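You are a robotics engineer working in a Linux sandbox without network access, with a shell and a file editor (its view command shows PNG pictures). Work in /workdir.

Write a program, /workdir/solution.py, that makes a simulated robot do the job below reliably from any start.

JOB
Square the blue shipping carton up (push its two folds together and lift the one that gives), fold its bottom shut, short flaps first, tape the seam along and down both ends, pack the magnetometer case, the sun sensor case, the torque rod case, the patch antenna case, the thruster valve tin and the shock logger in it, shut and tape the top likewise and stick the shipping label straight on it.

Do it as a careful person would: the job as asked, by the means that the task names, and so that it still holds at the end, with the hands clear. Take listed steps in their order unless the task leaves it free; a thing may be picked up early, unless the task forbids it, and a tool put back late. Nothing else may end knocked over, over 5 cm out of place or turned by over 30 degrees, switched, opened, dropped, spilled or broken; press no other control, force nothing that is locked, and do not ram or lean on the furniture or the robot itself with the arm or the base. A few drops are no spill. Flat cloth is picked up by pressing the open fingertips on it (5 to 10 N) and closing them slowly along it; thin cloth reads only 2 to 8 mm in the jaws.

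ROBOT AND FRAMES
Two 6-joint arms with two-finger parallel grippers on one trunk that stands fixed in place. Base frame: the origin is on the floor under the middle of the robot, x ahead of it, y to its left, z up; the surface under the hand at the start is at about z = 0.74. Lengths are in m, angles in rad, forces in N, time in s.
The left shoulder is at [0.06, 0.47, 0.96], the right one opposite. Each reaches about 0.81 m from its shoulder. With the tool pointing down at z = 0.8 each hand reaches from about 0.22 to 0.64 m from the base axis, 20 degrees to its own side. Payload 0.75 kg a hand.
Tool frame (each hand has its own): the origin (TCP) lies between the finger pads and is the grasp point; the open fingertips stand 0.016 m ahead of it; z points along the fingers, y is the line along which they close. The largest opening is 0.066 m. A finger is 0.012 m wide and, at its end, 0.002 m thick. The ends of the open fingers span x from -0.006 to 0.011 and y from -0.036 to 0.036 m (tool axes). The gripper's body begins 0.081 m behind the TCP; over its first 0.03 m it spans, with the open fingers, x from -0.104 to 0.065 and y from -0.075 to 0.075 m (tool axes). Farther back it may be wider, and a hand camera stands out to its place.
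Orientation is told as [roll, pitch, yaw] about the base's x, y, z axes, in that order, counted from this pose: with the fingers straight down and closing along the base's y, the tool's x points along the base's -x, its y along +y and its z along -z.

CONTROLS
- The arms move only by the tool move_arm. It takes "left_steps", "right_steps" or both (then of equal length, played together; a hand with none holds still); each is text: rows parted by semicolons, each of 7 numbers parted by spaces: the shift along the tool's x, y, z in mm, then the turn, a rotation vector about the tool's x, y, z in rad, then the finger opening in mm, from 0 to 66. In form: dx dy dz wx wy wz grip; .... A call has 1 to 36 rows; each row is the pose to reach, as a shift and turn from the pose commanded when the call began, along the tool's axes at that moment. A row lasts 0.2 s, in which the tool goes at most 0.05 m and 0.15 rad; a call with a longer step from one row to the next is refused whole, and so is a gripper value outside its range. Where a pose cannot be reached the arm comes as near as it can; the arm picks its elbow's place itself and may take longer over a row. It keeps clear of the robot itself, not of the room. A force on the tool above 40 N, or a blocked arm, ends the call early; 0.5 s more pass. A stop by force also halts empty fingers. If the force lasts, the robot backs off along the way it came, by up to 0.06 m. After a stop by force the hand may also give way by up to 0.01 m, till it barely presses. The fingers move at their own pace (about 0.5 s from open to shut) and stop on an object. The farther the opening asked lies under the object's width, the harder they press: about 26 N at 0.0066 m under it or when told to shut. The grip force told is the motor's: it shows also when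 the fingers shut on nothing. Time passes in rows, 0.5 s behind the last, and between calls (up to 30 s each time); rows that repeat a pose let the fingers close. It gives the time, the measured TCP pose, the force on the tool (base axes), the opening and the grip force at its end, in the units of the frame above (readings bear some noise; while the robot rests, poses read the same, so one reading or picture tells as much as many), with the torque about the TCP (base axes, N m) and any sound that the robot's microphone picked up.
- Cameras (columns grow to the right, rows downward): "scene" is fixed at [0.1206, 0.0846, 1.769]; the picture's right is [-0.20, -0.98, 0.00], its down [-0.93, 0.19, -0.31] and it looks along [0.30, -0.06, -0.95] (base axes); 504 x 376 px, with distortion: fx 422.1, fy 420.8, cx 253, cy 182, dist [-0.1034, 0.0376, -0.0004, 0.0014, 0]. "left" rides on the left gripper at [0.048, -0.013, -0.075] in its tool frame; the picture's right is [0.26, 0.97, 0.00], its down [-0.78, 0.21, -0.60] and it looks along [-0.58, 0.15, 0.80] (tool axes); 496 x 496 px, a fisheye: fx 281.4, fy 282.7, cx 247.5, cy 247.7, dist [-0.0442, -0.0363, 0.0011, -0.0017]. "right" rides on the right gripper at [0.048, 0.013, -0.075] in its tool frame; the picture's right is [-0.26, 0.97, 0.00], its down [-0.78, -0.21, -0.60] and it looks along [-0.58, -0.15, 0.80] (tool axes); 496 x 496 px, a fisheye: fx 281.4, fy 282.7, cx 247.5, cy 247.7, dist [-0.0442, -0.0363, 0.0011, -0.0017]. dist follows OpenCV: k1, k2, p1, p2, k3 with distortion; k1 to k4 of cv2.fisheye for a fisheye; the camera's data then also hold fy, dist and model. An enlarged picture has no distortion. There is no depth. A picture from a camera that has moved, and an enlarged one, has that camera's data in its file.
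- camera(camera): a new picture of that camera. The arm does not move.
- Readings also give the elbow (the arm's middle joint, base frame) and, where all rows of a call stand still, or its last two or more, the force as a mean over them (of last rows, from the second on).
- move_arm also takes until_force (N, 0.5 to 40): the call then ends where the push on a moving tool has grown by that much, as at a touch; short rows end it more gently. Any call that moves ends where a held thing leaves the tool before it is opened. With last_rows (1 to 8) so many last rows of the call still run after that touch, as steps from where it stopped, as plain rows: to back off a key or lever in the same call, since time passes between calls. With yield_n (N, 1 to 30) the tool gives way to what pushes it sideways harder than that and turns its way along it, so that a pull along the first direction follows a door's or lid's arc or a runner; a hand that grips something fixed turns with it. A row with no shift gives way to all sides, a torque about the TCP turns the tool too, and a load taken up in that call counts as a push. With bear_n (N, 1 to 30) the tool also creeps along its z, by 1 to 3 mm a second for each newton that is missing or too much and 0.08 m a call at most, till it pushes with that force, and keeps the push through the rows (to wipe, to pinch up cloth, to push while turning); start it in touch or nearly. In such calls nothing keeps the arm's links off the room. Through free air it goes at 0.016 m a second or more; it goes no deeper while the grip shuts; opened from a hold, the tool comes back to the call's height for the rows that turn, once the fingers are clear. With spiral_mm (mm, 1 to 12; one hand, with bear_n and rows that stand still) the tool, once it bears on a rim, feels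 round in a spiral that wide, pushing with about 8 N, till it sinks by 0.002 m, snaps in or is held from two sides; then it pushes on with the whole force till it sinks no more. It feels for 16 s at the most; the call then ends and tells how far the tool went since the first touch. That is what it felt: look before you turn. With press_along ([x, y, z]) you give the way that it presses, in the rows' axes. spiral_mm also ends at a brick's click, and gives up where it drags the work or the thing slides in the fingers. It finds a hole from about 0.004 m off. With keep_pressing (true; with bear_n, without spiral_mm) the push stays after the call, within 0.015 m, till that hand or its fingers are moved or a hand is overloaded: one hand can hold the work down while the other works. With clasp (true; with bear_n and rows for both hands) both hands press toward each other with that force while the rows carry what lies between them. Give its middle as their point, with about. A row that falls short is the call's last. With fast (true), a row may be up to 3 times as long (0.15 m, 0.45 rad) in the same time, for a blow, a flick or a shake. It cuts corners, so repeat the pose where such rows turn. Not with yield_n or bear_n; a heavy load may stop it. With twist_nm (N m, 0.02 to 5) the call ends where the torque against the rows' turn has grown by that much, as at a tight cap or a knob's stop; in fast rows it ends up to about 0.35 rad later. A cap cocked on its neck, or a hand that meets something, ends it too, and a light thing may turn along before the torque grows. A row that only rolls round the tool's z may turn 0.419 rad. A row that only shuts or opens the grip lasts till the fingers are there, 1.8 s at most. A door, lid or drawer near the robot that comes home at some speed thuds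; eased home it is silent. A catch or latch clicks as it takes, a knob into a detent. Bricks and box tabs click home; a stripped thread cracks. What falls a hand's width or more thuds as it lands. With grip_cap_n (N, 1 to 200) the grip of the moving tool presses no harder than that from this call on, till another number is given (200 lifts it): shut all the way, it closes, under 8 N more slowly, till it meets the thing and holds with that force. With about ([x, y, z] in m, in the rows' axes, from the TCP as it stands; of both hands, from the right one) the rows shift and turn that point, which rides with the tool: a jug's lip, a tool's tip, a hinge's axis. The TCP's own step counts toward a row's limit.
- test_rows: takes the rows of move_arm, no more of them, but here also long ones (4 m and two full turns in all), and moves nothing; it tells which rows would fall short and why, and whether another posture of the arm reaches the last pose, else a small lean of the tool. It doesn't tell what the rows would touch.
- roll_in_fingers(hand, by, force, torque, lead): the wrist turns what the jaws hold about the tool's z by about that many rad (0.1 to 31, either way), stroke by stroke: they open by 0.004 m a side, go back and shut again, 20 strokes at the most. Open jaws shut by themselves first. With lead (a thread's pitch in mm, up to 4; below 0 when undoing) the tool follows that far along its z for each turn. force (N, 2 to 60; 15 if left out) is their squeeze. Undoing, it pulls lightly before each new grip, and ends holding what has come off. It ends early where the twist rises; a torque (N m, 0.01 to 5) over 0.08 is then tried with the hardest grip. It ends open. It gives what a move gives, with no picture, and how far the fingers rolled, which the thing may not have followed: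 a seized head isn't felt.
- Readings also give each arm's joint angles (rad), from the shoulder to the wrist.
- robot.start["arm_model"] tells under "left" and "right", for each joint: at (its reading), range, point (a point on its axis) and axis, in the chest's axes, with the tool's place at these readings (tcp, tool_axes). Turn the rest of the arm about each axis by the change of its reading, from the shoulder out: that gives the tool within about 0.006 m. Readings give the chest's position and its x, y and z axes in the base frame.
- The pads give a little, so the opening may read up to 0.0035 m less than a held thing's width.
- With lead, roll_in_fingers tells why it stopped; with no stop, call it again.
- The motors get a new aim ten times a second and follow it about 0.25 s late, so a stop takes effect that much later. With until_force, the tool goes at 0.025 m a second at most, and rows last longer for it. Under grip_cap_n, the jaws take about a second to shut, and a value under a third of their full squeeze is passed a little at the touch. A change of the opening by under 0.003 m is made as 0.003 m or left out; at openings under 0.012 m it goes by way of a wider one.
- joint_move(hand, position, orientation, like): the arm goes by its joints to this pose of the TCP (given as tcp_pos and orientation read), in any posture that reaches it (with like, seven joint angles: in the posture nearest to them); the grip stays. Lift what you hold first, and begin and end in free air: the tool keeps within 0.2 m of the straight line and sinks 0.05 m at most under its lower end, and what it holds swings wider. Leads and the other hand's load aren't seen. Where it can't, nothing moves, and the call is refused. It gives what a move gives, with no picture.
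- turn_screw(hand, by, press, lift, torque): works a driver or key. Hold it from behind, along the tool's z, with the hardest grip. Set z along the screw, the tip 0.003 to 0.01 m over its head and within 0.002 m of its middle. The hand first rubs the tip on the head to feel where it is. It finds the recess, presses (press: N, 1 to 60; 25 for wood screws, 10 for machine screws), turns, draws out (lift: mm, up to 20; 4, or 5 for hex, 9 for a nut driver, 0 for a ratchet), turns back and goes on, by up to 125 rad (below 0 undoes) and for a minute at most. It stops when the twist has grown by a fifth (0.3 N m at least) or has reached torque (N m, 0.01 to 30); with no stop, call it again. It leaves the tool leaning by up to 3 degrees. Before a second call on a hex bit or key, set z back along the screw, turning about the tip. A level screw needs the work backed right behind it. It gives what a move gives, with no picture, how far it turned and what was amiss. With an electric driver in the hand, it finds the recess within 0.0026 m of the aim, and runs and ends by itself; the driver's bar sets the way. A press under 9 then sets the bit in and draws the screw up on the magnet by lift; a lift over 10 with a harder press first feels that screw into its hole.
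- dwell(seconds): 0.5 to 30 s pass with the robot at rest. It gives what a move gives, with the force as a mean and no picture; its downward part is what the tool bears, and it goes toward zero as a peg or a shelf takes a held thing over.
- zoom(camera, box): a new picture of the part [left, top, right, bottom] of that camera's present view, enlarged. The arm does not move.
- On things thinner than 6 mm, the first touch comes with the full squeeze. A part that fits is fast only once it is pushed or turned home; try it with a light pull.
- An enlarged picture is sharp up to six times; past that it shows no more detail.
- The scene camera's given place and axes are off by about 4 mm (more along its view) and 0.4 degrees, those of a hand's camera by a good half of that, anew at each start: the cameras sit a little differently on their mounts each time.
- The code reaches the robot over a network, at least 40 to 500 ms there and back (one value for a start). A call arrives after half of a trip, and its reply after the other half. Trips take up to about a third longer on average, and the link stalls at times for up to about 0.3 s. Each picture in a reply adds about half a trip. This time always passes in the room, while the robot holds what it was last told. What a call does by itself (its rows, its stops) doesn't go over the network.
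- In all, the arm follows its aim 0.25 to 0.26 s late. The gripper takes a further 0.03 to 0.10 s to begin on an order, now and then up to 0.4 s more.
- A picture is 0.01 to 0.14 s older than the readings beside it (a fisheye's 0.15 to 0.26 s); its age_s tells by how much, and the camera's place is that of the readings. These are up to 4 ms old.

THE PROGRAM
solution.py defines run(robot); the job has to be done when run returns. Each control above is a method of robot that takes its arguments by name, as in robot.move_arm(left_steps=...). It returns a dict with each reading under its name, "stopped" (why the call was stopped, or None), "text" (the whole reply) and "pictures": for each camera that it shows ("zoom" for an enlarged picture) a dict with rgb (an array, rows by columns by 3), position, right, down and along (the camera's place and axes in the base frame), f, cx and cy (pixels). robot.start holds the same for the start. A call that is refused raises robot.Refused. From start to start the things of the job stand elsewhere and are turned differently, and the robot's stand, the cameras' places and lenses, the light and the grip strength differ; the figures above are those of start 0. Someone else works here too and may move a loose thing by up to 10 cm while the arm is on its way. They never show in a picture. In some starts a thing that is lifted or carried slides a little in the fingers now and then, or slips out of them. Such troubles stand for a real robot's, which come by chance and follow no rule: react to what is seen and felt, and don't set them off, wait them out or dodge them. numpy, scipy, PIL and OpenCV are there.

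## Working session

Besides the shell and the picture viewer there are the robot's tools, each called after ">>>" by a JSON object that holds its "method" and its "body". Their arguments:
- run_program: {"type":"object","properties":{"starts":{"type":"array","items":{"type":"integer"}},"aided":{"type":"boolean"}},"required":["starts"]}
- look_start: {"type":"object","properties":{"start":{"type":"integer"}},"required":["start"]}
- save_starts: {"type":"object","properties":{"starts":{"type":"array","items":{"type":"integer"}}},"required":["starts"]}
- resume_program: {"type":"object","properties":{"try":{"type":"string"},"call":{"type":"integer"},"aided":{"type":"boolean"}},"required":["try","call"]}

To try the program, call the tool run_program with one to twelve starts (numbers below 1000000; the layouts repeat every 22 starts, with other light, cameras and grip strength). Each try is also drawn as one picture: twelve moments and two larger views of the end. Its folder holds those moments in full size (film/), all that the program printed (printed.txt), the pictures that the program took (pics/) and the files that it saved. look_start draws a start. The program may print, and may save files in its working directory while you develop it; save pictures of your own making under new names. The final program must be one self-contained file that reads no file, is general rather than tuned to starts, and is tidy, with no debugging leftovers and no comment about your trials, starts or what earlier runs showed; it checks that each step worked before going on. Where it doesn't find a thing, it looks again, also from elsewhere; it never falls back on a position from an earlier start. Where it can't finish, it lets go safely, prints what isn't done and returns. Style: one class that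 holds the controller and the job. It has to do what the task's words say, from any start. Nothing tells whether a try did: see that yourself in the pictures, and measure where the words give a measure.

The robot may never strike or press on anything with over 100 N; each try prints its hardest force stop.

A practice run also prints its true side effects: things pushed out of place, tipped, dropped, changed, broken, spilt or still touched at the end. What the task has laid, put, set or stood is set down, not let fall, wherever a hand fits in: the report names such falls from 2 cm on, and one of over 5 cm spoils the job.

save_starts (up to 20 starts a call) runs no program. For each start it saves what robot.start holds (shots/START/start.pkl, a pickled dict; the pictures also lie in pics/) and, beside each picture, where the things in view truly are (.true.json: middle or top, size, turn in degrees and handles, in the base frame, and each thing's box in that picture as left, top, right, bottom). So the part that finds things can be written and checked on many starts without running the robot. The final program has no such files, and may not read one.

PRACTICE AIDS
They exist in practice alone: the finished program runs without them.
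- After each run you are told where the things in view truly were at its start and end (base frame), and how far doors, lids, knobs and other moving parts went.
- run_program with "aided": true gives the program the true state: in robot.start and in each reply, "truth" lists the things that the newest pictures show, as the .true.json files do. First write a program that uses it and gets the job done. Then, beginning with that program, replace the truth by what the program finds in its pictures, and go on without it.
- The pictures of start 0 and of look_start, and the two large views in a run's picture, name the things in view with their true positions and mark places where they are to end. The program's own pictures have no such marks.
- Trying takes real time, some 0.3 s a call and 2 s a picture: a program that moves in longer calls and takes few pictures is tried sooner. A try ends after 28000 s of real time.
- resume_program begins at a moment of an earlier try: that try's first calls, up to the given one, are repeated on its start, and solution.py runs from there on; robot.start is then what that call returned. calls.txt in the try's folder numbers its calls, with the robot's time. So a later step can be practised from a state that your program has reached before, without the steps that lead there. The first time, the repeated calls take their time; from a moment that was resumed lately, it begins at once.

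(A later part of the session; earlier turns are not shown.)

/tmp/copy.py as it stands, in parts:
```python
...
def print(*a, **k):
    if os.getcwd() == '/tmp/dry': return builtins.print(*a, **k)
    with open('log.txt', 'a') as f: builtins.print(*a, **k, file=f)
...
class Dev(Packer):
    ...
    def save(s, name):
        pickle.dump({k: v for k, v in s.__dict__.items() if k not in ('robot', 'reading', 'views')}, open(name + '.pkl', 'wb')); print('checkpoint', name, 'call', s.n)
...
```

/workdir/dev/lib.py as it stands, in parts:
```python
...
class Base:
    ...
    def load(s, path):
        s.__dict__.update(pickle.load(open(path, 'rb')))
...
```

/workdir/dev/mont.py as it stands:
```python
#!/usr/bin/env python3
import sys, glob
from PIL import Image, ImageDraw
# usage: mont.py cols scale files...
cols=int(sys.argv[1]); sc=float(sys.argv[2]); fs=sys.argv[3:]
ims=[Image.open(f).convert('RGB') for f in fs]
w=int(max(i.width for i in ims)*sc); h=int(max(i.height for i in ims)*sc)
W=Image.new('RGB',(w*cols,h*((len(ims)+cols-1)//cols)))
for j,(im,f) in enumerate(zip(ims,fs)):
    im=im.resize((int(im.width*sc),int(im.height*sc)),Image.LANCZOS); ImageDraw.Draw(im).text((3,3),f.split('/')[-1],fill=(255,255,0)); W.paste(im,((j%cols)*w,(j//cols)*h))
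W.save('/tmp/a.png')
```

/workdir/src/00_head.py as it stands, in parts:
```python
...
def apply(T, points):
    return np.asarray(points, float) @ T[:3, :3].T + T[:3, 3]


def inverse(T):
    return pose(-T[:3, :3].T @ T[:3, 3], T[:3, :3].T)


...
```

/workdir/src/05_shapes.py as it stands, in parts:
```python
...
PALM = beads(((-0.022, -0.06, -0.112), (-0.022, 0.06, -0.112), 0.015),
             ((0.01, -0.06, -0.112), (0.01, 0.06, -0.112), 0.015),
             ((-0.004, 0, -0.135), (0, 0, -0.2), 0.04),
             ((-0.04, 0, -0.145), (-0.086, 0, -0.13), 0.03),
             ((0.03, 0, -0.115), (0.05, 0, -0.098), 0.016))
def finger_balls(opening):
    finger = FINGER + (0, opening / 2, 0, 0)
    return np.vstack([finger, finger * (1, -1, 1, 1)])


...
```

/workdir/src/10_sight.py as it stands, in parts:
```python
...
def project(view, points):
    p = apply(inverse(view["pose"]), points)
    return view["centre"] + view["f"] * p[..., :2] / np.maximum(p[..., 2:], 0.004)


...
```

```bash
cd /workdir/src; cat 40_seeing.py 50_square.py
```

```text
    # ------------------------------------------------------------ seeing

    def forget(self, key, spread=None, value=0):
        """Begin anew with one part of the estimate."""
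        part = PART[key]
        self.state[part] = value
        self.doubt[part], self.doubt[:, part] = 0, 0
        self.doubt[part, part] = np.diag(np.square(SPREADS[key] if spread is None else spread))

    def expect(self, name, T, shift=0.03, turn=0.3):
        """Take a thing to lie at about this pose, unsure only of its place and its turn on the level."""
        self.base[name] = T
        self.forget(name, vec(shift, shift, 5 * EXACT, EXACT, EXACT, EXACT if name == TIN else turn))

    def where(self, name, state=None):
        change, T = (self.state if state is None else state)[PART[name]], self.base[name]
        return shifted(turned(T, change[3:], T[:3, 3]), change[:3])

    def boxes(self, name, state=None, seen=False):
        """A thing's boxes, or those of them whose outline is looked for."""
        T = self.where(name, state)
        if name != CARTON:
            return placed(T, (OUTLINES if seen else SHAPES)[name])
        shear, *upper = (self.state if state is None else state)[PART[FOLDS]]
        boxes = placed(T, carton_boxes(shear, upper, self.lower_flaps))
        boxes[:, 0, 2] += TABLE - corners(boxes)[..., 2].min() + T[2, 3] - self.base[name][2, 3]
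        return boxes

    def touches_table(self, hand):
        """Correct the estimate by the hand's lower fingertip lying on the table, unless it is too far off for that."""
        T, points, axes = chain(hand, self.read_joints(hand) + self.offsets(hand))
        tip = min(apply(T, np.outer((-1, 1), (0, self.gap(hand) / 2 + 0.002, 0))), key=lambda p: p[2])
        if abs(TABLE - tip[2]) < 0.005:
            slope = np.zeros(len(self.state))
            slope[PART["zero", hand]] = slope[PART["play", hand]] = np.cross(axes, tip - points)[:, 2]
            gain = self.doubt @ slope / (slope @ self.doubt @ slope + 0.0003 ** 2)
            self.state += gain * (TABLE - tip[2])
            self.doubt -= np.outer(gain, slope @ self.doubt)

    def true_camera(self, view, state):
        """The pose that the camera of a view truly had, and how the estimate shifts and turns that."""
        camera, T, frame = view["camera"], view["told"], view["told"][:3, :3]
        effect = np.zeros((6, len(state)))
        if camera != SCENE:
            q = view["joints"] + state[PART["zero", camera]] + state[PART["play", camera]]
            hand, points, axes = chain(camera, q)
            T = hand @ inverse(forward(camera, view["joints"])) @ T
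            frame = T[:3, :3]
            effect[:, PART["zero", camera]] = effect[:, PART["play", camera]] = np.c_[np.cross(axes, T[:3, 3] - points), axes].T
        effect[:, PART["mount", camera]] = np.kron(np.eye(2), frame)
        mount = state[PART["mount", camera]]
        return T @ pose(mount[:3], rot(mount[3:])), effect

    def view(self, camera, points=None, margin=0.03):
        """An enlarged picture that takes in these points, or all there is to see."""
        lens = self.lenses[camera]
        size = np.array(lens["rgb"].shape[1::-1])
        low, high = np.zeros(2), size - 1.0
        if camera != SCENE:
            self.call("dwell", seconds=0.5)
        if points is not None:
            T = camera_pose(lens) if camera == SCENE else self.at(camera) @ self.mounts[camera]
            p = apply(inverse(T), np.reshape(points, (-1, 3)))
            pixels = lens_pixels(lens, (p[:, None] + CORNERS * (margin, margin, 0)).reshape(-1, 3))
            middle, half = (pixels.min(0) + pixels.max(0)) / 2, np.maximum(np.ptp(pixels, axis=0) / 2, size / 14)
            low, high = np.clip(middle - half, 0, size - 41), np.clip(middle + half, 40, size - 1)
        picture = self.call("zoom", camera=camera, box=[int(v) for v in (*low, *high)])["pictures"]["zoom"]
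        view = dict(camera=camera, rgb=picture["rgb"], told=camera_pose(picture), f=picture["f"],
                    centre=vec(picture["cx"], picture["cy"]), joints=camera in HANDS and self.read_joints(camera))
        view["pose"] = self.true_camera(view, self.state)[0]
        body = {hand: arm_balls(hand, self.read_joints(hand) + self.offsets(hand), self.gap(hand), *self.held[hand])
                for hand in HANDS}
        if camera != SCENE:
            body[camera] = body[camera][:2 * len(FINGER)]
        balls = np.vstack(list(body.values()))
        cubes = np.concatenate([balls[:, None, :3], view["pose"][:3, :3].T * balls[:, 3, None, None]], axis=1)
        view["hidden"] = silhouette(view, cubes)
        return view

    def fit(self, name, view, reach):
        """Lay a thing's outline on a view. Gives the share of it that fits, the estimate and that one's doubt."""
        free = np.r_[PART[name], PART[FOLDS]] if name == CARTON else np.r_[PART[name]]
        view, state, like = dict(view), self.state.copy(), likeness(name, view)
        known = np.linalg.inv(self.doubt)
        for reach in np.geomspace(max(reach, 0.004), 0.003, 3 + int(reach ** 0.5 * 25)):
            view["pose"], effect = self.true_camera(view, state)
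            boxes = self.boxes(name, state, True)
            edge, share, normals = rim(view, boxes)
            if len(edge) < 12:
                return 0, self.state, self.doubt
            points = rim_points(boxes, edge, share)
            local = apply(inverse(view["pose"]), points)
            pixel = local[:, 2] / view["f"]
            miss, in_sight = find_edges(view, like, project(view, points), normals, np.maximum(reach / pixel, 3))
            found, miss = np.isfinite(miss), np.nan_to_num(miss) * pixel
            across = np.c_[normals, -(normals * local[:, :2]).sum(1) / local[:, 2]] @ view["pose"][:3, :3].T
            slope = -np.c_[across, np.cross(points - view["pose"][:3, 3], across)] @ effect
            for i in free[np.diag(self.doubt)[free] > 2 * EXACT ** 2]:
                nudged = self.boxes(name, state + 1e-5 * (np.arange(len(state)) == i), True)
                slope[:, i] = ((rim_points(nudged, edge, share) - points) * across).sum(1) / 1e-5
            noise, step = np.hypot(0.0015, pixel) + (reach - 0.003) / 2, np.zeros(len(state))
            for _ in range(4):
                weight = found / noise ** 2 / (1 + ((miss - slope @ step) / np.maximum(reach / 3, pixel)) ** 2)
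                sureness = known + slope.T * weight @ slope
                step = np.linalg.solve(sureness, slope.T @ (weight * miss) + known @ (self.state - state))
            state += step
        fits = found & (np.abs(miss - slope @ step) < 0.0015 + pixel)
        return fits.sum() / max(in_sight.sum(), 0.35 * len(edge)), state, np.linalg.inv(sureness)

    def see(self, name, camera=SCENE, reach=0.03, enough=0.55):
        """Look at a thing that is about where it is taken to be. Tells whether it was seen there."""
        view = self.view(camera, corners(self.boxes(name)), reach + 0.01)
        share, state, doubt = self.fit(name, view, reach)
        if share >= enough:
            self.state, self.doubt = state, doubt
        return share >= enough

    def gaze(self, hand, point, distance, lean, roll):
        """Joint angles at which the hand's camera has a point ahead of the fingers; lean is outward and sideways."""
        out = unit((point - SHOULDER[hand]) * (1, 1, 0))
        along = unit(out * math.tan(lean[0]) + np.cross(UP, out) * math.tan(lean[1]) - UP)
        T = facing(point - along * distance, along, x=-rot(UP * roll) @ out)
        return solve(hand, T @ pose((-0.03, 0, 0)))

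    def look_from_above(self, hand, point, distance, lean=(0.2, 0), roll=0.0):
        """Bring the hand's camera over a point, leaning outward as far as the reach needs. Tells whether it could."""
        gap = self.room(hand)
        for further, more in itertools.product((0, 0.06, 0.12), (0, 0.2, 0.4, 0.6)):
            q = self.gaze(hand, point, distance + further, (lean[0] + more, lean[1]), roll)
            if q is not None and gap(q) > 0.04:
                self.travel(hand, q)
                return True
        return False

    def scan(self, camera, area, side=0.55):
        """Views of an area of the table, given by two corners, tile by tile."""
        counts = np.ceil(np.ptp(area, axis=0) / side).astype(int)
        size = np.ptp(area, axis=0) / counts
        tiles = [area[0] + size * index + np.outer((0, 1), size) for index in np.ndindex(*counts)]
        return [(self.view(camera, corners(box((*tile.mean(0), TABLE + 0.04), (*size, 0.08))), 0.05), tile)
                for tile in tiles]

    def seek(self, name, scan):
        """Try the places in a scan that look most like a thing. Tells whether it is at one of them."""
        before = self.state.copy(), self.doubt.copy(), self.base[name]
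        turns = np.radians({CARTON: np.arange(-48, 49, 3), GUN: np.arange(0, 360, 4), LABEL: np.arange(-60, 61, 5),
                            TIN: [0]}.get(name, np.arange(0, 180, 10)))
        self.loosen(name)
        places = []
        for T in ways_to_lie(name) if name in self.fallen else [self.where(name)]:
            self.expect(name, T)
            for view, tile in scan:
                found = likely_places(view, likeness(name, view), self.boxes(name, seen=True), T[:3, 3], tile, turns)
                places += [(score, pose((x, y, T[2, 3]), rot(UP * turn) @ T[:3, :3])) for score, x, y, turn in found]
        for _, T in sorted(places, key=lambda place: -place[0])[:4]:
            self.expect(name, T, 0.015, 0.15)
            if self.see(name, scan[0][0]["camera"], 0.012 if name in (CARTON, GUN) else 0.008):
                self.fallen.discard(name)
                return True
        self.state, self.doubt, self.base[name] = before
        return False

    def find(self, name, area, scan=None):
        """Search an area for a thing: with the scene camera, with the arms out of its way, and from the hands."""
        if self.seek(name, scan or self.scan(SCENE, area)):
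            return
        free = [hand for hand in HANDS if not self.held[hand]]
        self.park(*free)
        if self.seek(name, self.scan(SCENE, area, 0.35)) or self.seek(name, self.scan(SCENE, WORKTOP)):
            return
        for point in level_grid(np.add(area[0], 0.1), area[1], 0.2, TABLE).reshape(-1, 3):
            for hand in sorted(free, key=lambda hand: math.dist(SHOULDER[hand], point))[:1]:
                self.park(*[other for other in free if other != hand])
                if self.look_from_above(hand, point, 0.3) and self.seek(name, self.scan(hand, around(point, 0.12))):
                    return
        raise Failed(f"the {name} is nowhere to be seen")

    def check_place(self, name):
        """Make sure of where a thing is, which someone may have moved. Tells whether it is where it was."""
        T = self.where(name)
        self.loosen(name, 0.005, 0.05)
        if name in self.fallen or not self.see(name, SCENE, 0.012):
            self.find(name, around(T[:3, 3], 0.15))
        return not self.has_moved(name, T)

    def expect_carton(self, T, folds, spread=STANDING):
        """Flaps that have never been folded stand quite straight."""
        straight = np.r_[False, np.abs(folds[1:]) < 15]
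        self.expect(CARTON, T, 0.02, 0.1)
        self.forget(FOLDS, np.where(straight, 0.02, spread), np.where(straight, 0, np.radians(folds)))

    def see_guesses(self, guesses, spread=STANDING):
        """Find the carton by the best of some guesses at its pose and at the angles of its shear and its upper flaps."""
        view, fits = self.view(SCENE, [T[:3, 3] for T, _ in guesses], 0.24), []
        for search in (False, True):
            for T, folds in guesses:
                self.expect_carton(T, folds, spread)
                if search:
                    self.seek(CARTON, [(view, around(T[:3, 3], 0.15))])
                fits.append((*self.fit(CARTON, view, 0.01 if search else 0.025), self.base[CARTON]))
                if fits[-1][0] > 0.78:
                    break
            share, self.state, self.doubt, self.base[CARTON] = max(fits, key=lambda fit: fit[0])
            if share > 0.7:
                return
        self.check_place(CARTON)

    def look_round(self):
        """Make sure of where the loose things lie."""
        names = [name for name in (*ITEMS, GUN) if name in self.base]
        view = self.view(SCENE, [self.where(name)[:3, 3] for name in names], 0.1)
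        view["hidden"] |= silhouette(view, self.boxes(CARTON))
        for name in names:
            self.loosen(name, 0.003, 0.03)
            if self.fit(name, view, 0.008)[0] < 0.55:
                self.check_place(name)

    def loosen(self, name, shift=0.03, turn=0.3):
        """Allow that a thing has shifted and turned on the level."""
        self.expect(name, pose((*self.where(name)[:2, 3], self.base[name][2, 3]), self.where(name)[:3, :3]), shift, turn)

    def survey(self):
        """Find all that the job needs, and what stands round it."""
        self.park(*sorted(HANDS, key=lambda hand: abs(self.at(hand)[1, 3]), reverse=True))
        whole = self.view(SCENE, corners(box((0.5, 0, TABLE), (0.75, 1, 0))))
        self.forget(FOLDS, [0.003] + [EXACT] * 4, (rad(2), 0, 0, 0, 0))
        self.expect(CARTON, facing((0.4, 0, TABLE), (-1, 0, 0), x=(0, 1, 0)))
        middle = np.array(((0.25, -0.35), (0.65, 0.2)))
        self.find(CARTON, middle, [(whole, middle)])
        for names, area in ((ITEMS, ((0.22, -0.25), (0.74, 0.6))), ((GUN, LABEL), ((0.32, -0.68), (0.82, -0.2)))):
            scan = self.scan(SCENE, area)
            for name in names:
                self.expect(name, pose((*np.mean(area, 0), TABLE + HEIGHTS[name])))
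                self.find(name, area, scan)
        self.fixtures["feeder"] = placed(self.where(LABEL), FEEDER)
        self.edge = table_edge(whole)
        foot = board_foot(whole, self.surroundings("table", "platform"))
        self.fixtures["board"] = placed(foot @ pitched(20), box((0.05, 0, 0.2), (0.1, 0.52, 0.4)))

    def calibrate(self):
        """Learn where the joints' zero points truly are from each hand's views of the flat carton."""
        for hand, side in SIDES:
            seen = 0
            for along, distance, lean, roll in ((0.05, 0.26, (0.3, 0), 0.9), (0.12, 0.17, (0.1, 0.5), -0.3),
                                                (0, 0.18, (0.7, 0), 0), (0.08, 0.2, (0.2, -0.5), 1.3)):
                point = apply(self.where(CARTON), (along * side, 0, 0))
                if self.look_from_above(hand, point, distance, (lean[0], lean[1] * side), roll * side):
                    seen += self.see(CARTON, hand, 0.035) or not self.check_place(CARTON) and self.see(CARTON, hand, 0.035)
            self.park(hand)
            if not seen:
                raise Failed(f"the {hand} hand's camera doesn't show the carton")

    def approach(self, name, plan):
        """Bring hands near a thing, as plan() gives their joint angles and openings, and look whether it is still there."""
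        for _ in range(4):
            goals = plan()
            for hand, (q, opening) in goals.items():
                self.travel(hand, q, opening)
            before = self.where(name)
            self.loosen(name, 0.004, 0.03)
            seen = [self.see(name, hand, 0.01) for hand in goals]
            if (any(seen) or self.see(name, SCENE, 0.01)) and not self.has_moved(name, before):
                return
            self.park(*goals)
            self.check_place(name)
        raise Failed(f"the {name} isn't where it was seen")

    def has_moved(self, name, before, by=0.014):
        return name in self.fallen or np.dot(apart(before, self.where(name)), (1, 0.05)) > by

    # ------------------------------------------------------------ squaring up

    def shear(self):
        return self.state[PART[FOLDS]][0]

    def lying(self):
        """Of the carton on its side: the middle of the wall on the table, and the way along it to the left."""
        T = self.where(CARTON)
        return vec(*(T[:2, 3] + T[:2, 0] * WIDTH / 2 * math.cos(self.shear())), TABLE), T[:3, 0]

    def sheared(self, degrees, drift=0):
        """The pose and the folds' angles of the carton on its side, opened by so much and pushed to the right."""
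        foot, u = self.lying()
        middle = foot + UP * CARD - u * drift + WIDTH / 2 * (UP * math.sin(rad(degrees)) - u * math.cos(rad(degrees)))
        return facing(middle, np.cross(UP, u), x=u), (degrees, 0, 0, 0, 0)

    def see_lying(self):
        """Measure where the carton lies on its side and how far it has opened."""
        self.see_guesses([self.sheared(degrees) for degrees in (math.degrees(self.shear()), 60, 40, 20, 2, 90)], LYING)

    def square_up(self):
        """The flat carton gives only if both folds are pushed at the height of their creases, so a few are tried."""
        self.see_lying()
        for heights in ((0, 0), (-0.001, -0.0015), (0.001, 0.0015), (-0.001, 0.0015), (0.001, -0.0015)) * 2:
            if self.shear() < rad(12):
                self.lift_fold(heights)
            if self.shear() > rad(12):
                self.overbend()
            if self.shear() > rad(86):
                return
        raise Failed("the carton doesn't stay square")

    def at_fold(self, hand, angle, out=0.0, up=0.0):
        """A hand at its fold when the carton is sheared to so many degrees.

        The left fingers prop their fold, and in the end push the carton along. Of the right ones the lower is at
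        the crease, or, with some depth, behind the wall while the upper is on the top.
        """
        (foot, u), (along, tilt, skew, drift, height, depth) = self.lying(), self.stance[hand]
        foot = foot + np.cross(UP, u) * along - u * np.interp(angle, (64, 80), (0, drift)) + UP * (height + up)
        skewed = rot(UP * rad(np.interp(angle, (50, 80), (skew, skew / 2 * (hand == LEFT))))) @ u
        if hand == LEFT:
            tip = foot + u * (LENGTH / 2 + 0.004 + out) + UP * np.interp(angle, (54, 64), (0.0025, 0.012))
            return pointing(tip, -skewed, np.interp(angle, (70, 88), (tilt, 44 + abs(skew) / 10)), y=skewed)
        tilt = np.interp(angle, (30, 70, 100, 135), (tilt, 32, 32, 24))
        slant = max(rad(angle), SQUARE - rad(tilt))
        tip = (foot - u * (LENGTH / 2 + 0.003 + out) + UP * CARD + WIDTH * (UP * math.sin(rad(angle)) - u * math.cos(rad(angle)))
               + depth * (ASTRIDE * math.sin(rad(tilt)) / math.sin(slant) - CARD) * (u * math.cos(slant) - UP * math.sin(slant)))
        return pointing(tip, skewed, tilt, y=skewed) @ pose((0, ASTRIDE / 2, 0))

    def reach_folds(self, ends, drifts, heights, depth):
        """Bring the hands beside the folds, each held so that it can follow its fold up to an angle."""
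        start = math.degrees(self.shear())

        def sweep(hand, choice):
            self.stance[hand] = choice
            end = ends[hand == RIGHT]
            return {hand: [self.at_fold(hand, start, 0.012, 0.05), self.at_fold(hand, start, 0.012)]
                    + [self.at_fold(hand, angle) for angle in np.linspace(start, end, 13)] + [self.at_fold(hand, end, 0.06, 0.1)]}

        def plan():
            goals = {}
            for hand, height, opening in zip(HANDS, heights, (0, ASTRIDE)):
                choices = [(along, tilt, skew, drift, height, depth) for tilt in (28, 20) for skew in (0, -25, 25, -45, 45)
                           for drift in (drifts if hand == LEFT else self.stance[LEFT][3:4]) for along in (0, 0.035, -0.035)]
                self.stance[hand], q = self.easiest("reach the folds", choices, lambda choice: sweep(hand, choice),
                                                    CARTON, "table", opening=opening)
                goals[hand] = q[hand], opening
            return goals

        self.approach(CARTON, plan)
        return math.degrees(self.shear())

    def bend(self, angles, share=1.0, hands=HANDS, speed=0.06, rest=0):
        """Follow the folds through some angles, pushing with a share of the force that this takes."""
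        paths, u = {hand: [] for hand in hands}, self.lying()[1]
        for angle in angles:
            inward = np.interp(angle, (12, 26, 60, 80, 88, 105, 135), (19, 15, 8, 8, 18, 16, 10))
            force = share * rot(np.cross(UP, u) * rad(angle)) @ (u * inward + UP * np.interp(angle, (2, 90, 135), (0, 6.5, 9)))
            for hand in hands:
                paths[hand].append(self.pressing(hand, self.at_fold(hand, angle), force if hand == RIGHT else -u * (force @ u)))
        return self.move(paths, speed, rest)

    def leave_folds(self, degrees, *hands):
        """Draw hands back from the carton, which is then sheared by about so much."""
        u = self.lying()[1]
        self.move({hand: [shifted(self.at(hand), u * (out if hand == LEFT else -out) + UP * up)
                          for out, up in ((0.008, 0.004), (0.05, 0.08))] for hand in hands}, 0.08)
        self.expect_carton(*self.sheared(degrees, self.stance[RIGHT][3]), LYING)
        self.stance[RIGHT] = self.stance[RIGHT][:3] + (0,) + self.stance[RIGHT][4:]
        self.park(*hands)

    def lift_fold(self, heights):
        """Push the two folds together and lift the right one."""
        def span():
            return math.dist(self.at(LEFT)[:3, 3], apply(self.at(RIGHT), (0, -ASTRIDE / 2, 0)))

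        start = self.reach_folds((66, 75), [0], heights, 0)
        self.move({hand: [self.at_fold(hand, start, 0.01, 0.05), self.at_fold(hand, 1, 0.01, 0.003)] for hand in HANDS}, 0.08)
        self.move({hand: self.at_fold(hand, 0, 0.01, -0.006) for hand in HANDS}, 0.012, rest=1)
        for hand in HANDS:
            self.touches_table(hand)
        self.move({hand: [self.at_fold(hand, start, 0.01), self.at_fold(hand, start)] for hand in HANDS}, 0.02)
        gives = self.bend([start], speed=0.03) and span() > LENGTH + WIDTH - 0.015
        if gives:
            before = span()
            gives = self.bend(np.linspace(start, 26, 7)[1:], speed=0.04) and 0.005 < before - span() < 0.024
            if gives and self.bend(range(30, 76, 5), rest=15):
                self.bend((68, 60, 52, 44), 0.2)
            else:
                self.bend(np.linspace(26, start, 5), 0.6)
        self.leave_folds(25 if gives else start, *HANDS)
        self.see_lying()

    def overbend(self):
        """Bend the carton far past square, as it springs back by some 50 degrees."""
        drift = np.clip(self.lying()[0][1] + 0.04, 0.04, 0.11)
        start = self.reach_folds((88, 135), drift + vec(0, 0.04, -0.04), (0, 0), 1) - 2
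        self.move({hand: [self.at_fold(hand, start, 0.012, 0.05), self.at_fold(hand, start, 0.012)] for hand in HANDS}, 0.06)
        if self.bend([start], 0.5) and self.bend(np.linspace(start + 4, 88, 14)):
            self.leave_folds(88, LEFT)
            if self.bend(range(92, 138, 4), 1, [RIGHT], rest=20):
                self.bend(range(132, 95, -6), 0.6, [RIGHT])
                self.bend((92, 86), 0.1, [RIGHT])
            self.leave_folds(90, RIGHT)
        else:
            self.leave_folds(start, *HANDS)
        self.see_lying()
```

```bash
cd /workdir/src; cat 60_flaps.py 75_label.py dry.py dry_more.py dryall.sh mk.sh; cat ../dev/sum.sh; sed -n 1,70p 10_sight.py
```

```text
    # ------------------------------------------------------------ folding the flaps

    def flaps(self):
        return np.degrees(self.state[PART[FOLDS]][1:])

    def at_short_flap(self, hand, T, angle, lean, out=0.0):
        """The inner finger of an open hand on the short flap on its side, and the way in which that flap gives."""
        inward, across = T[:3, 0] * (-1 if hand == LEFT else 1), T[:3, 1]
        along, onward = [inward * math.sin(a) + UP * math.cos(a) for a in (rad(angle), rad(angle + 90))]
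        tip = T[:3, 3] - inward * (LENGTH + CARD) / 2 + UP * HINGE[1] + along * 0.05 - onward * (0.003 + out)
        H = pointing(tip, inward, np.interp(angle, (0, 70), (42, 33)), y=T[:3, 0])
        H = H @ pose((0, 0.03 if hand == LEFT else -0.03, 0), rot((0, rad(lean), 0)))
        return H, onward

    def short_flap_path(self, hand, T, lean):
        return ([self.at_short_flap(hand, T, 0, lean, 0.035)[0]]
                + [self.at_short_flap(hand, T, angle, lean)[0] for angle in (0, 45, 90, 140)])

    def fold_short_flaps(self):
        """Push both short flaps in together, and hold them far past shut until they stay shut."""
        leans = {}

        def plan():
            goals = {}
            for hand in HANDS:
                leans[hand], q = self.easiest("fold the short flaps", (0, -12, 12, -24),
                                              lambda lean: {hand: self.short_flap_path(hand, self.where(CARTON), lean)},
                                              CARTON, opening=0.06)
                goals[hand] = q[hand], 0.06
            return goals

        def push(angles, share, out=0.0, speed=0.06):
            paths = {hand: [] for hand in HANDS}
            for hand, angle in itertools.product(HANDS, angles):
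                H, onward = self.at_short_flap(hand, self.where(CARTON), angle, leans[hand], out)
                paths[hand].append(self.pressing(hand, H, onward * share * np.interp(angle, (0, 120, 136), (0, 5, 9))))
            return self.move(paths, speed)

        for seconds in (15, 30, 30):
            self.approach(CARTON, plan)
            if push(range(0, 137, 8), 1):
                self.call("dwell", seconds=seconds)
            push(range(128, 70, -12), 0.3)
            self.move({hand: shifted(self.aim(hand), UP * 0.09) for hand in HANDS})
            self.forget(FOLDS, value=np.radians((90, 0, 85, 0, 85)))
            self.park(*HANDS)
            self.see_carton((0, 85, 0, 85), (0, 55, 0, 55), (0, 0, 0, 0))
            if self.flaps()[1::2].min() > 76:
                return
        raise Failed("the short flaps don't stay shut")

    def at_long_flap(self, hand, T, angle, lean, out=0.0, along=0.03):
        """Shut fingers on the long flap that is the hand's own, and the way in which that flap gives."""
        inward = vec(0, 1 if hand == LEFT else -1, 0)
        radial, onward = [inward * math.sin(a) + UP * math.cos(a) for a in (rad(angle), rad(angle + 90))]
        tip = (vec(along, 0, HINGE[0]) - inward * (WIDTH + CARD) / 2 + radial * np.interp(angle, (0, 90), (0.065, 0.05))
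               - onward * (0.004 + out))
        return T @ pointing(tip, inward, np.interp(angle, (0, 90), (40, 30)), x=(1, 0, 0)) @ pitched(-lean), T[:3, :3] @ onward

    def straddle(self, T):
        """The left hand with a finger on each long flap, near their left ends."""
        return T @ pointing(vec(0.06, 0, TOP + 0.003), vec(-1, 0, 0), 40, x=(1, 0, 0))

    def beside_seam(self, T, choice):
        """The left hand on its own long flap, out of the tape gun's way."""
        along, turn = choice
        toward = heading(SQUARE + rad(turn))
        return T @ pointing(vec(along, -0.062, TOP + 0.003), toward, 40, x=toward)

    def long_flap_search(self, hand, T):
        def path(lean):
            poses = [self.at_long_flap(hand, T, *at)[0] for at in ((0, lean, 0.035), (45, lean), (90, lean))]
            return {hand: poses + [self.straddle(T) if hand == LEFT else shifted(poses[-1], -0.1 * T[:3, 0])]}

        return (25, 15, 35) if hand == LEFT else (0, -15, 15), path, 0

    def fold_long_flaps(self):
        """Fold both long flaps together, and leave the left hand holding them down."""
        leans = {}

        def plan():
            goals = {}
            for hand in HANDS:
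                leans[hand], q = self.easiest("fold the long flaps", *self.long_flap_search(hand, self.where(CARTON))[:2],
                                              CARTON, opening=0)
                goals[hand] = q[hand], 0
            return goals

        def pushing(hand, angle, force, along=0.03):
            H, onward = self.at_long_flap(hand, T, angle, leans[hand], along=along)
            return self.pressing(hand, H, onward * force)

        self.approach(CARTON, plan)
        T = self.where(CARTON)
        if not self.move({hand: [pushing(hand, angle, angle / 15) for angle in range(0, 91, 6)] for hand in HANDS}, 0.06):
            raise Failed("the long flaps don't fold")
        self.move({RIGHT: [pushing(RIGHT, 90, 4, along) for along in (-0.076, -0.07)]}, 0.05)
        first, turning = self.at_long_flap(LEFT, T, 90, leans[LEFT])[0], []
        for t in np.linspace(0.1, 1, 10):
            H = blend(first, self.straddle(T), t)
            turning.append((self.pressing(LEFT, shifted(H, UP * OPEN / 2 * t * abs(H[2, 1])), -UP * (6 + 10 * t)), OPEN * t))
        self.move({LEFT: turning}, 0.05)
        self.move({RIGHT: shifted(self.at(RIGHT), UP * 0.08 + T[:3, 1] * 0.04)})
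        self.forget(FOLDS, STANDING, np.radians([90] * 5))
        self.park(RIGHT)
        self.see_carton()
        if self.flaps()[::2].min() < 80:
            raise Failed("the long flaps aren't shut")

    # ------------------------------------------------------------ labelling

    def at_label(self, L, along, up, pitch, skew):
        """The right hand, with one finger over the other, at the near end of a label."""
        return L @ pointing(vec(along - LABEL_SIZE[0] / 2, 0, up), vec(1, 0, 0), 90 - pitch, x=(0, 1, 0)) @ pitched(skew)

    def peeling(self, choice):
        return [self.at_label(self.where(LABEL), along, up, *choice) for along, up in
                ((-0.06, 0.06), (-0.035, 0.01), (-0.01, 0), (0.012, -0.003), (0, 0.02), (-0.03, 0.07), (-0.1, 0.14))]

    def take_label(self):
        """Pinch the end of the label that stands out from its feeder, and peel it off."""
        chosen = []

        def plan():
            choices = [(pitch, skew) for skew in (0, 15, -15, 30, -30) for pitch in (35, 42, 28, 50, 22)]
            chosen[:] = self.easiest("take the label", choices, lambda choice: {RIGHT: self.peeling(choice)},
                                     LABEL, "feeder", opening=0.024, most=0.5)
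            return {RIGHT: (chosen[1][RIGHT], OPEN)}

        self.approach(LABEL, plan)
        path = self.peeling(chosen[0])
        self.move({RIGHT: [path[1], (path[2], 0.024)]}, 0.06)
        self.move({RIGHT: path[3]}, 0.03, rest=1)
        self.set_grip({RIGHT: 0})
        self.move({RIGHT: path[4:6]}, 0.03)
        self.move({RIGHT: path[6]}, 0.05)
        self.hold(RIGHT, LABEL, inverse(self.where(LABEL)) @ path[3])
        self.skew = chosen[0][1]

    def stick_label(self):
        """Lay the label's far end on the near flap, press it on with the left hand, let go and press on the rest."""
        L = self.where(CARTON) @ pose((0, 0.04, TOP))

        def laying(height, back=0.0, pitch=25):
            return self.at_label(L, LABEL_SIZE[0] - math.sqrt(0.01 - height ** 2) - back, height, pitch, self.skew)

        def finger(along, up, turn, tilt):
            return L @ pointing(vec(along, 0, up), heading(SQUARE + rad(turn)), tilt, x=(1, 0, 0))

        def paths(choice):
            return {RIGHT: [shifted(laying(0.06), UP * 0.03), laying(0.012)],
                    LEFT: [finger(0.038, 0.06, *choice), finger(-0.038, 0, *choice)]}

        def press(*alongs):
            for along in alongs:
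                over, near, on = [finger(along, up, *choice) for up in (0.025, 0.008, 0)]
                self.move({LEFT: [over, near]}, 0.06)
                self.move({LEFT: self.pressing(LEFT, on, -UP * 8)}, 0.03, rest=2)
                self.move({LEFT: over}, 0.06)

        choice, q = self.easiest("lay the label", itertools.product((30, 50, 70), (40, 50)), paths, CARTON, laden=False, most=0.5)
        self.travel(RIGHT, q[RIGHT])
        self.move({RIGHT: [laying(height) for height in (0.06, 0.05, 0.04, 0.03, 0.02, 0.012)]}, 0.03)
        self.travel(LEFT, q[LEFT], 0)
        press(0.038, 0.005)
        self.let_go(RIGHT, 0.012)
        self.move({RIGHT: [laying(0.012, 0.03), laying(0.04, 0.045, 35)]}, 0.04)
        press(-0.038)
        self.move({LEFT: finger(0, 0.08, *choice)})
        self.park(*HANDS)
        self.expect(LABEL, L, 0.01, 0.1)

    def label(self):
        self.see_carton()
        if not self.holding[RIGHT]:
            self.take_label()
        self.stick_label()

    def check_label(self):
        self.see_carton()
        if not self.see(LABEL, SCENE, 0.015):
            raise Failed("the label isn't seen on the carton")
        if apart(self.where(LABEL), self.where(CARTON))[1] > rad(8):
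            raise Failed("the label is crooked")
#!/usr/bin/env python3
# dry run of solution.py on an ideal robot that always sees what it expects: checks reach, clearance and row sizes
import sys, pickle, json, os, numpy as np
st=int(sys.argv[1]); os.environ['DRY']=f'start{st}'; exec(open(os.environ.get('SOL','/workdir/solution.py')).read())
S0=pickle.load(open(f'/workdir/shots/{st}/start.pkl','rb')); TR={t['name']:t for t in json.load(open(f'/workdir/shots/{st}/pics/000_scene.true.json'))['things']}
class R:
    class Refused(Exception): pass
    def __init__(s): s.start=dict(S0); s.t=0
    def rep(s):
        r={k:v for k,v in s.start.items() if k!='pictures'}; r.update(stopped=None,time=s.t,text=''); p=s.p
        for h in HANDS:
            if h not in p.joints: continue
            T=backed(forward(h,p.joints[h]),TIP); r[h+'_tcp_pos']=list(T[:3,3]); r[h+'_orientation']=list(Rotation.from_matrix(T[:3,:3]@FINGERS_DOWN).as_euler('xyz')); r[h+'_joint angles']=list(np.insert(p.joints[h]*JOINT_SIGN[h],2,0)); r[h+'_finger_gap']=p.grip[h]
        return r
    def move_arm(s,**k): s.t+=0.2*max(len(v.split(';')) for n,v in k.items() if 'steps' in n)+0.7; return s.rep()
    def joint_move(s,**k): return s.rep()
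    def dwell(s,seconds): s.t+=seconds; return s.rep()
    def zoom(s,camera,box):
        p=dict(s.start['pictures'][camera])
        if camera in HANDS: T=forward(camera,s.p.joints[camera])@s.p.mounts[camera]; p.update(position=T[:3,3],right=T[:3,0],down=T[:3,1],along=T[:3,2])
        return dict(s.rep(),pictures={'zoom':p})
_init=Dev.__init__
def init(s,robot,*a): robot.p=s; _init(s,robot,*a)
Dev.__init__=init; Dev.fit=lambda s,n,v,r:(1,s.state.copy(),s.doubt.copy()); Dev.told=lambda s,t='':None
_send=Packer.send
def send(s,rows,**o):
    for h in rows:
        d=np.abs(np.diff([s.joints[h]]+[q for q,_ in rows[h]],axis=0)).max()
        if d>0.45: print('JUMP',h,d)
    return _send(s,rows,**o)
Packer.send=send
def survey(s):
    L=pickle.load(open('/workdir/dev/layouts.pkl','rb'))[st]; s.park(RIGHT,LEFT); x,y,a=L[CARTON]; u=-heading(rad(a)); s.forget(FOLDS,[.003]*5,(rad(2),0,0,0,0)); s.expect(CARTON,facing(vec(x,y,TABLE)-u*0.085,np.cross(UP,u),x=u))
    for n in (*ITEMS,GUN,LABEL): x,y,a=L[n]; s.expect(n,upright((x,y,TABLE+HEIGHTS[n]),rad(a+90*(n==LABEL))))
    s.fixtures['feeder']=placed(s.where(LABEL),FEEDER); s.edge=L['edge']; s.fixtures['board']=placed(upright((*L['foot'][:2],TABLE),L['foot'][2])@pose(R=rot((0,rad(20),0))),box((0.05,0,0.2),(0.1,0.52,0.4)))
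Dev.survey=survey; Dev.calibrate=lambda s:None
if len(sys.argv)<3: Dev.show=lambda s,t='':None
if os.path.exists('/workdir/src/dry_more.py'): exec(open('/workdir/src/dry_more.py').read())
os.makedirs('/tmp/dry',exist_ok=True); os.chdir('/tmp/dry'); r=R(); run(r); print('dry end',st,r.t)
import textwrap
_SRC=open(os.environ.get('SOL','/workdir/solution.py')).read()
def patch(name,*pairs):
    i=_SRC.index('    def '+name+'('); m=re.search(r'\n(    def |    # ---|\S)',_SRC[i+8:]); src=textwrap.dedent(_SRC[i:i+8+m.start()])
    for a,b in pairs:
        assert a in src,(name,a); src=src.replace(a,b)
    exec(src,globals()); setattr(Packer,name,globals()[name])
patch('lift_fold',(' and span() > LENGTH + WIDTH - 0.015',''),(' and 0.005 < before - span() < 0.024',''))
_roll=Packer.roll
Packer.roll=lambda s,*a,**k:_roll(s,*a,**k) or True
patch('press_roller',('(trails(point + inward * depth) - free > (0.009, 0.0004)).any()','trails(point + inward * depth) is not None and depth > 0.03'))
patch('tear_off',('return (sample','return True or (sample'))
patch('pick',('abs(self.gap(hand) - width) > 0.006','False'))
Packer.gap=lambda s,h:max(s.reading[h+'_finger_gap'],{GUN:0.0216,LABEL:0,None:0}.get(s.holding[h],min(ITEMS.get(s.holding[h],(0,0))[:2])))
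patch('take_gun',('abs(self.gap(RIGHT) - 0.022) > 0.004','False'))
#!/bin/bash
# dryall.sh [starts]: last lines of dry runs
for s in ${@:-0 1 2 3 4 5 6 7 8 9 10 11 12 13 14 15 16 17 18 19}; do echo $s; done | OMP_NUM_THREADS=1 OPENBLAS_NUM_THREADS=1 xargs -P2 -I{} sh -c '/workdir/src/dry.py {} > /tmp/dry/out{}.txt 2>&1'
for s in ${@:-0 1 2 3 4 5 6 7 8 9 10 11 12 13 14 15 16 17 18 19}; do echo "$s: $(grep '^==' /tmp/dry/out$s.txt | tail -1) $(grep -h 'Mishap\|Failed\|Error\|JUMP\|^NOTE' /tmp/dry/out$s.txt | head -${N:-3} | tr '\n' ' ') $(tail -1 /tmp/dry/out$s.txt | cut -c1-16)"; done
#!/bin/bash
cd /workdir/src; cat [0-8][0-9]_*.py dev.py tr.py "$@" > ../solution.py
#!/bin/bash
# sum.sh RUN: mishaps, stops and thuds of each start
for d in /workdir/runs/$1_start*; do echo "--- $(basename $d) $(tail -1 $d/log.txt | cut -c1-22) $(grep -c . $d/calls.txt)"; awk '/^== [0-9]/{st=$2} /Mishap|STOP|SHORT|thud|NOT DONE|Error/{sub(/\| l .*/,""); print "  " st ": " substr($0,1,170)}' $d/log.txt; done


# ---------------------------------------------------------------- pictures
# A view is an enlarged picture, which has no distortion: rgb, the camera's pose, its focal length and its centre.

def camera_pose(picture):
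    return pose(picture["position"], np.column_stack([picture[axis] for axis in ("right", "down", "along")]))


def project(view, points):
    p = apply(inverse(view["pose"]), points)
    return view["centre"] + view["f"] * p[..., :2] / np.maximum(p[..., 2:], 0.004)


def on_level(view, pixels, z):
    rays = np.c_[(np.reshape(pixels, (-1, 2)) - view["centre"]) / view["f"], np.ones(np.size(pixels) // 2)]
    rays, eye = rays @ view["pose"][:3, :3].T, view["pose"][:3, 3]
    return eye + rays * (z - eye[2]) / rays[:, 2:]


def lens_pixels(lens, p):
    """Where points, given in a camera's own axes, lie in its plain picture."""
    off = np.linalg.norm(p[:, :2], axis=1, keepdims=True) + 1e-9
    r = np.minimum(np.arctan2(off, p[:, 2:]), 1.1)
    if lens.get("model") != "fisheye":
        r = np.tan(r)
    k1, k2 = lens.get("dist", (0, 0))[:2]
    return vec(lens["cx"], lens["cy"]) + lens["f"] * p[:, :2] / off * r * (1 + k1 * r ** 2 + k2 * r ** 4)


def sample(image, pixels):
    at = np.asarray(pixels, np.float32).reshape(-1, pixels.shape[-2], 2)
    values = cv2.remap(image, at, None, cv2.INTER_LINEAR, borderMode=cv2.BORDER_REPLICATE)
    return values.reshape(pixels.shape[:-1] + image.shape[2:])


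def filled(shape, outlines):
    mask = np.zeros(shape, np.uint8)
    for outline in np.clip(outlines, -8000, 8000):
        cv2.fillConvexPoly(mask, cv2.convexHull(np.round(outline * 8).astype(np.int32)), 255, shift=3)
    return mask


def silhouette(view, boxes):
    points = corners(boxes)
    ahead = (apply(inverse(view["pose"]), points)[..., 2] > 0.01).sum(1) >= 4
    return filled(view["rgb"].shape[:2], project(view, points[ahead]))


def rim(view, boxes, count=140):
    """Points on the outline of boxes: their edges, their shares along these, and the outward normals in the picture."""
    mask = silhouette(view, boxes)
    contours = cv2.findContours(mask, cv2.RETR_LIST, cv2.CHAIN_APPROX_NONE)[0]
    pixels = np.vstack([c[:, 0] for c in contours] + [np.zeros((2, 2))])
    pixels = pixels[::1 + len(pixels) // count]
    ends = corners(boxes)[:, EDGES].reshape(-1, 2, 3)
    a, b = project(view, ends).transpose(1, 0, 2)
    share = np.clip(((pixels[:, None] - a) * (b - a)).sum(2) / (((b - a) ** 2).sum(1) + 1e-9), 0, 1)
    miss = np.linalg.norm(a + share[..., None] * (b - a) - pixels[:, None], axis=2)
    edge = miss.argmin(1)
    share = share[np.arange(len(edge)), edge]
    normal = unit((b - a)[edge, ::-1] * (1, -1) + 1e-9)
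    across = sample(mask, pixels[:, None] + normal[:, None] * vec(-5, -2.5, 2.5, 5)[:, None]) > 127
    good = (across[:, :2] != across[:, 2:][:, ::-1]).all(1) & (across[:, 0] == across[:, 1]) & (miss.min(1) < 1.5)
    near, far = np.maximum(apply(inverse(view["pose"]), ends[edge])[..., 2].T, 0.004)
    share = share * near / (share * near + (1 - share) * far)
    return edge[good], share[good, None], (normal * np.where(across[:, :1], 1, -1))[good]


def rim_points(boxes, edge, share):
```

```bash
cd /workdir/src; cat > /tmp/ov.py <<'E'
import pickle, numpy as np
exec(open('/workdir/src/00_head.py').read()); exec(open('/workdir/src/05_shapes.py').read()); exec(open('/workdir/src/10_sight.py').read())
from PIL import Image
V=pickle.load(open('/workdir/runs/101_start0/views.pkl','rb'))
for i,v in enumerate(V):
    print(i,v['hand'],v['rgb'].shape,v['f'],np.round(v['H'][:3,3],3),np.round(v['H'][:3,0],2),np.round(v['H'][:3,2],2))
    im=cv2.resize(v['rgb'],None,fx=2,fy=2,interpolation=cv2.INTER_CUBIC); im0=im.copy()
    b=np.vstack([finger_balls(v['gap']),PALM]); P=apply(v['H'],b[:,:3]); d=apply(inverse(v['pose']),P)[:,2]
    m=np.zeros(im.shape[:2],np.uint8)
    for u,r in zip(project(v,P),b[:,3]*v['f']/d): cv2.circle(m,tuple(int(x) for x in np.round((u*2+0.5)*8)),int(r*16),255,-1,shift=3)
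    cv2.drawContours(im,cv2.findContours(m,cv2.RETR_LIST,cv2.CHAIN_APPROX_NONE)[0],-1,(0,255,0),1)
    Image.fromarray(im).save(f'/tmp/g{i}.png')
E
python3 /tmp/ov.py; python3 /workdir/dev/mont.py 2 1 /tmp/g0.png /tmp/g1.png /tmp/g2.png /tmp/g3.png
```

```text
Traceback (most recent call last):
  File "/tmp/ov.py", line 2, in <module>
    exec(open('/workdir/src/00_head.py').read()); exec(open('/workdir/src/05_shapes.py').read()); exec(open('/workdir/src/10_sight.py').read())
    ~~~~^^^^^^^^^^^^^^^^^^^^^^^^^^^^^^^^^^^^^^^^
  File "<string>", line 9, in <module>
  File "/tmp/copy.py", line 11, in <module>
    from scipy.sparse.csgraph import dijkstra
AttributeError: module 'copy' has no attribute 'deepcopy' (consider renaming '/tmp/copy.py' since it has the same name as the standard library module named 'copy' and prevents importing that standard library module)
Traceback (most recent call last):
  File "/workdir/dev/mont.py", line 6, in <module>
    ims=[Image.open(f).convert('RGB') for f in fs]
         ~~~~~~~~~~^^^
FileNotFoundError: [Errno 2] No such file or directory: '/tmp/g0.png'
```

View /tmp/a.png

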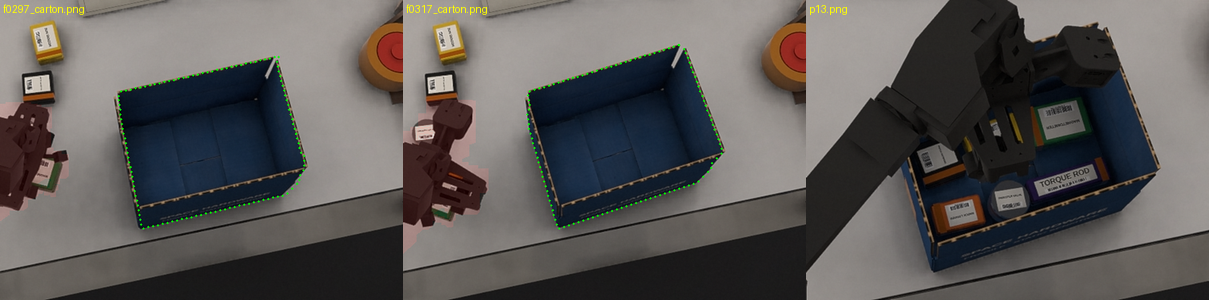

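```bash
rm /tmp/copy.py; rm -rf /tmp/__pycache__; cd /workdir/src; python3 /tmp/ov.py; python3 /workdir/dev/mont.py 2 0.8 /tmp/g0.png /tmp/g1.png /tmp/g2.png /tmp/g3.png
```

```text
0 left (376, 504, 3) 916.7 [ 0.27  -0.051  1.151] [ 1. -0.  0.] [-0. -1.  0.]
1 left (376, 504, 3) 916.7 [ 0.269 -0.052  1.152] [0.   0.01 1.  ] [-0.01 -1.    0.01]
2 left (376, 504, 3) 917.2 [ 0.268 -0.052  1.151] [ 0. -0. -1.] [-0.01 -1.    0.  ]
3 left (376, 504, 3) 911.7 [ 0.268 -0.053  1.151] [ 0.71 -0.01  0.71] [-0.01 -1.    0.  ]
4 left (376, 504, 3) 917.2 [ 0.268 -0.053  1.152] [-0.71  0.01  0.7 ] [-0.01 -1.    0.  ]
5 right (376, 504, 3) 911.2 [0.27  0.151 1.152] [1.   0.   0.01] [-0.  1. -0.]
6 right (376, 504, 3) 911.2 [0.269 0.152 1.153] [-0.01 -0.01  1.  ] [-0.    1.    0.01]
```

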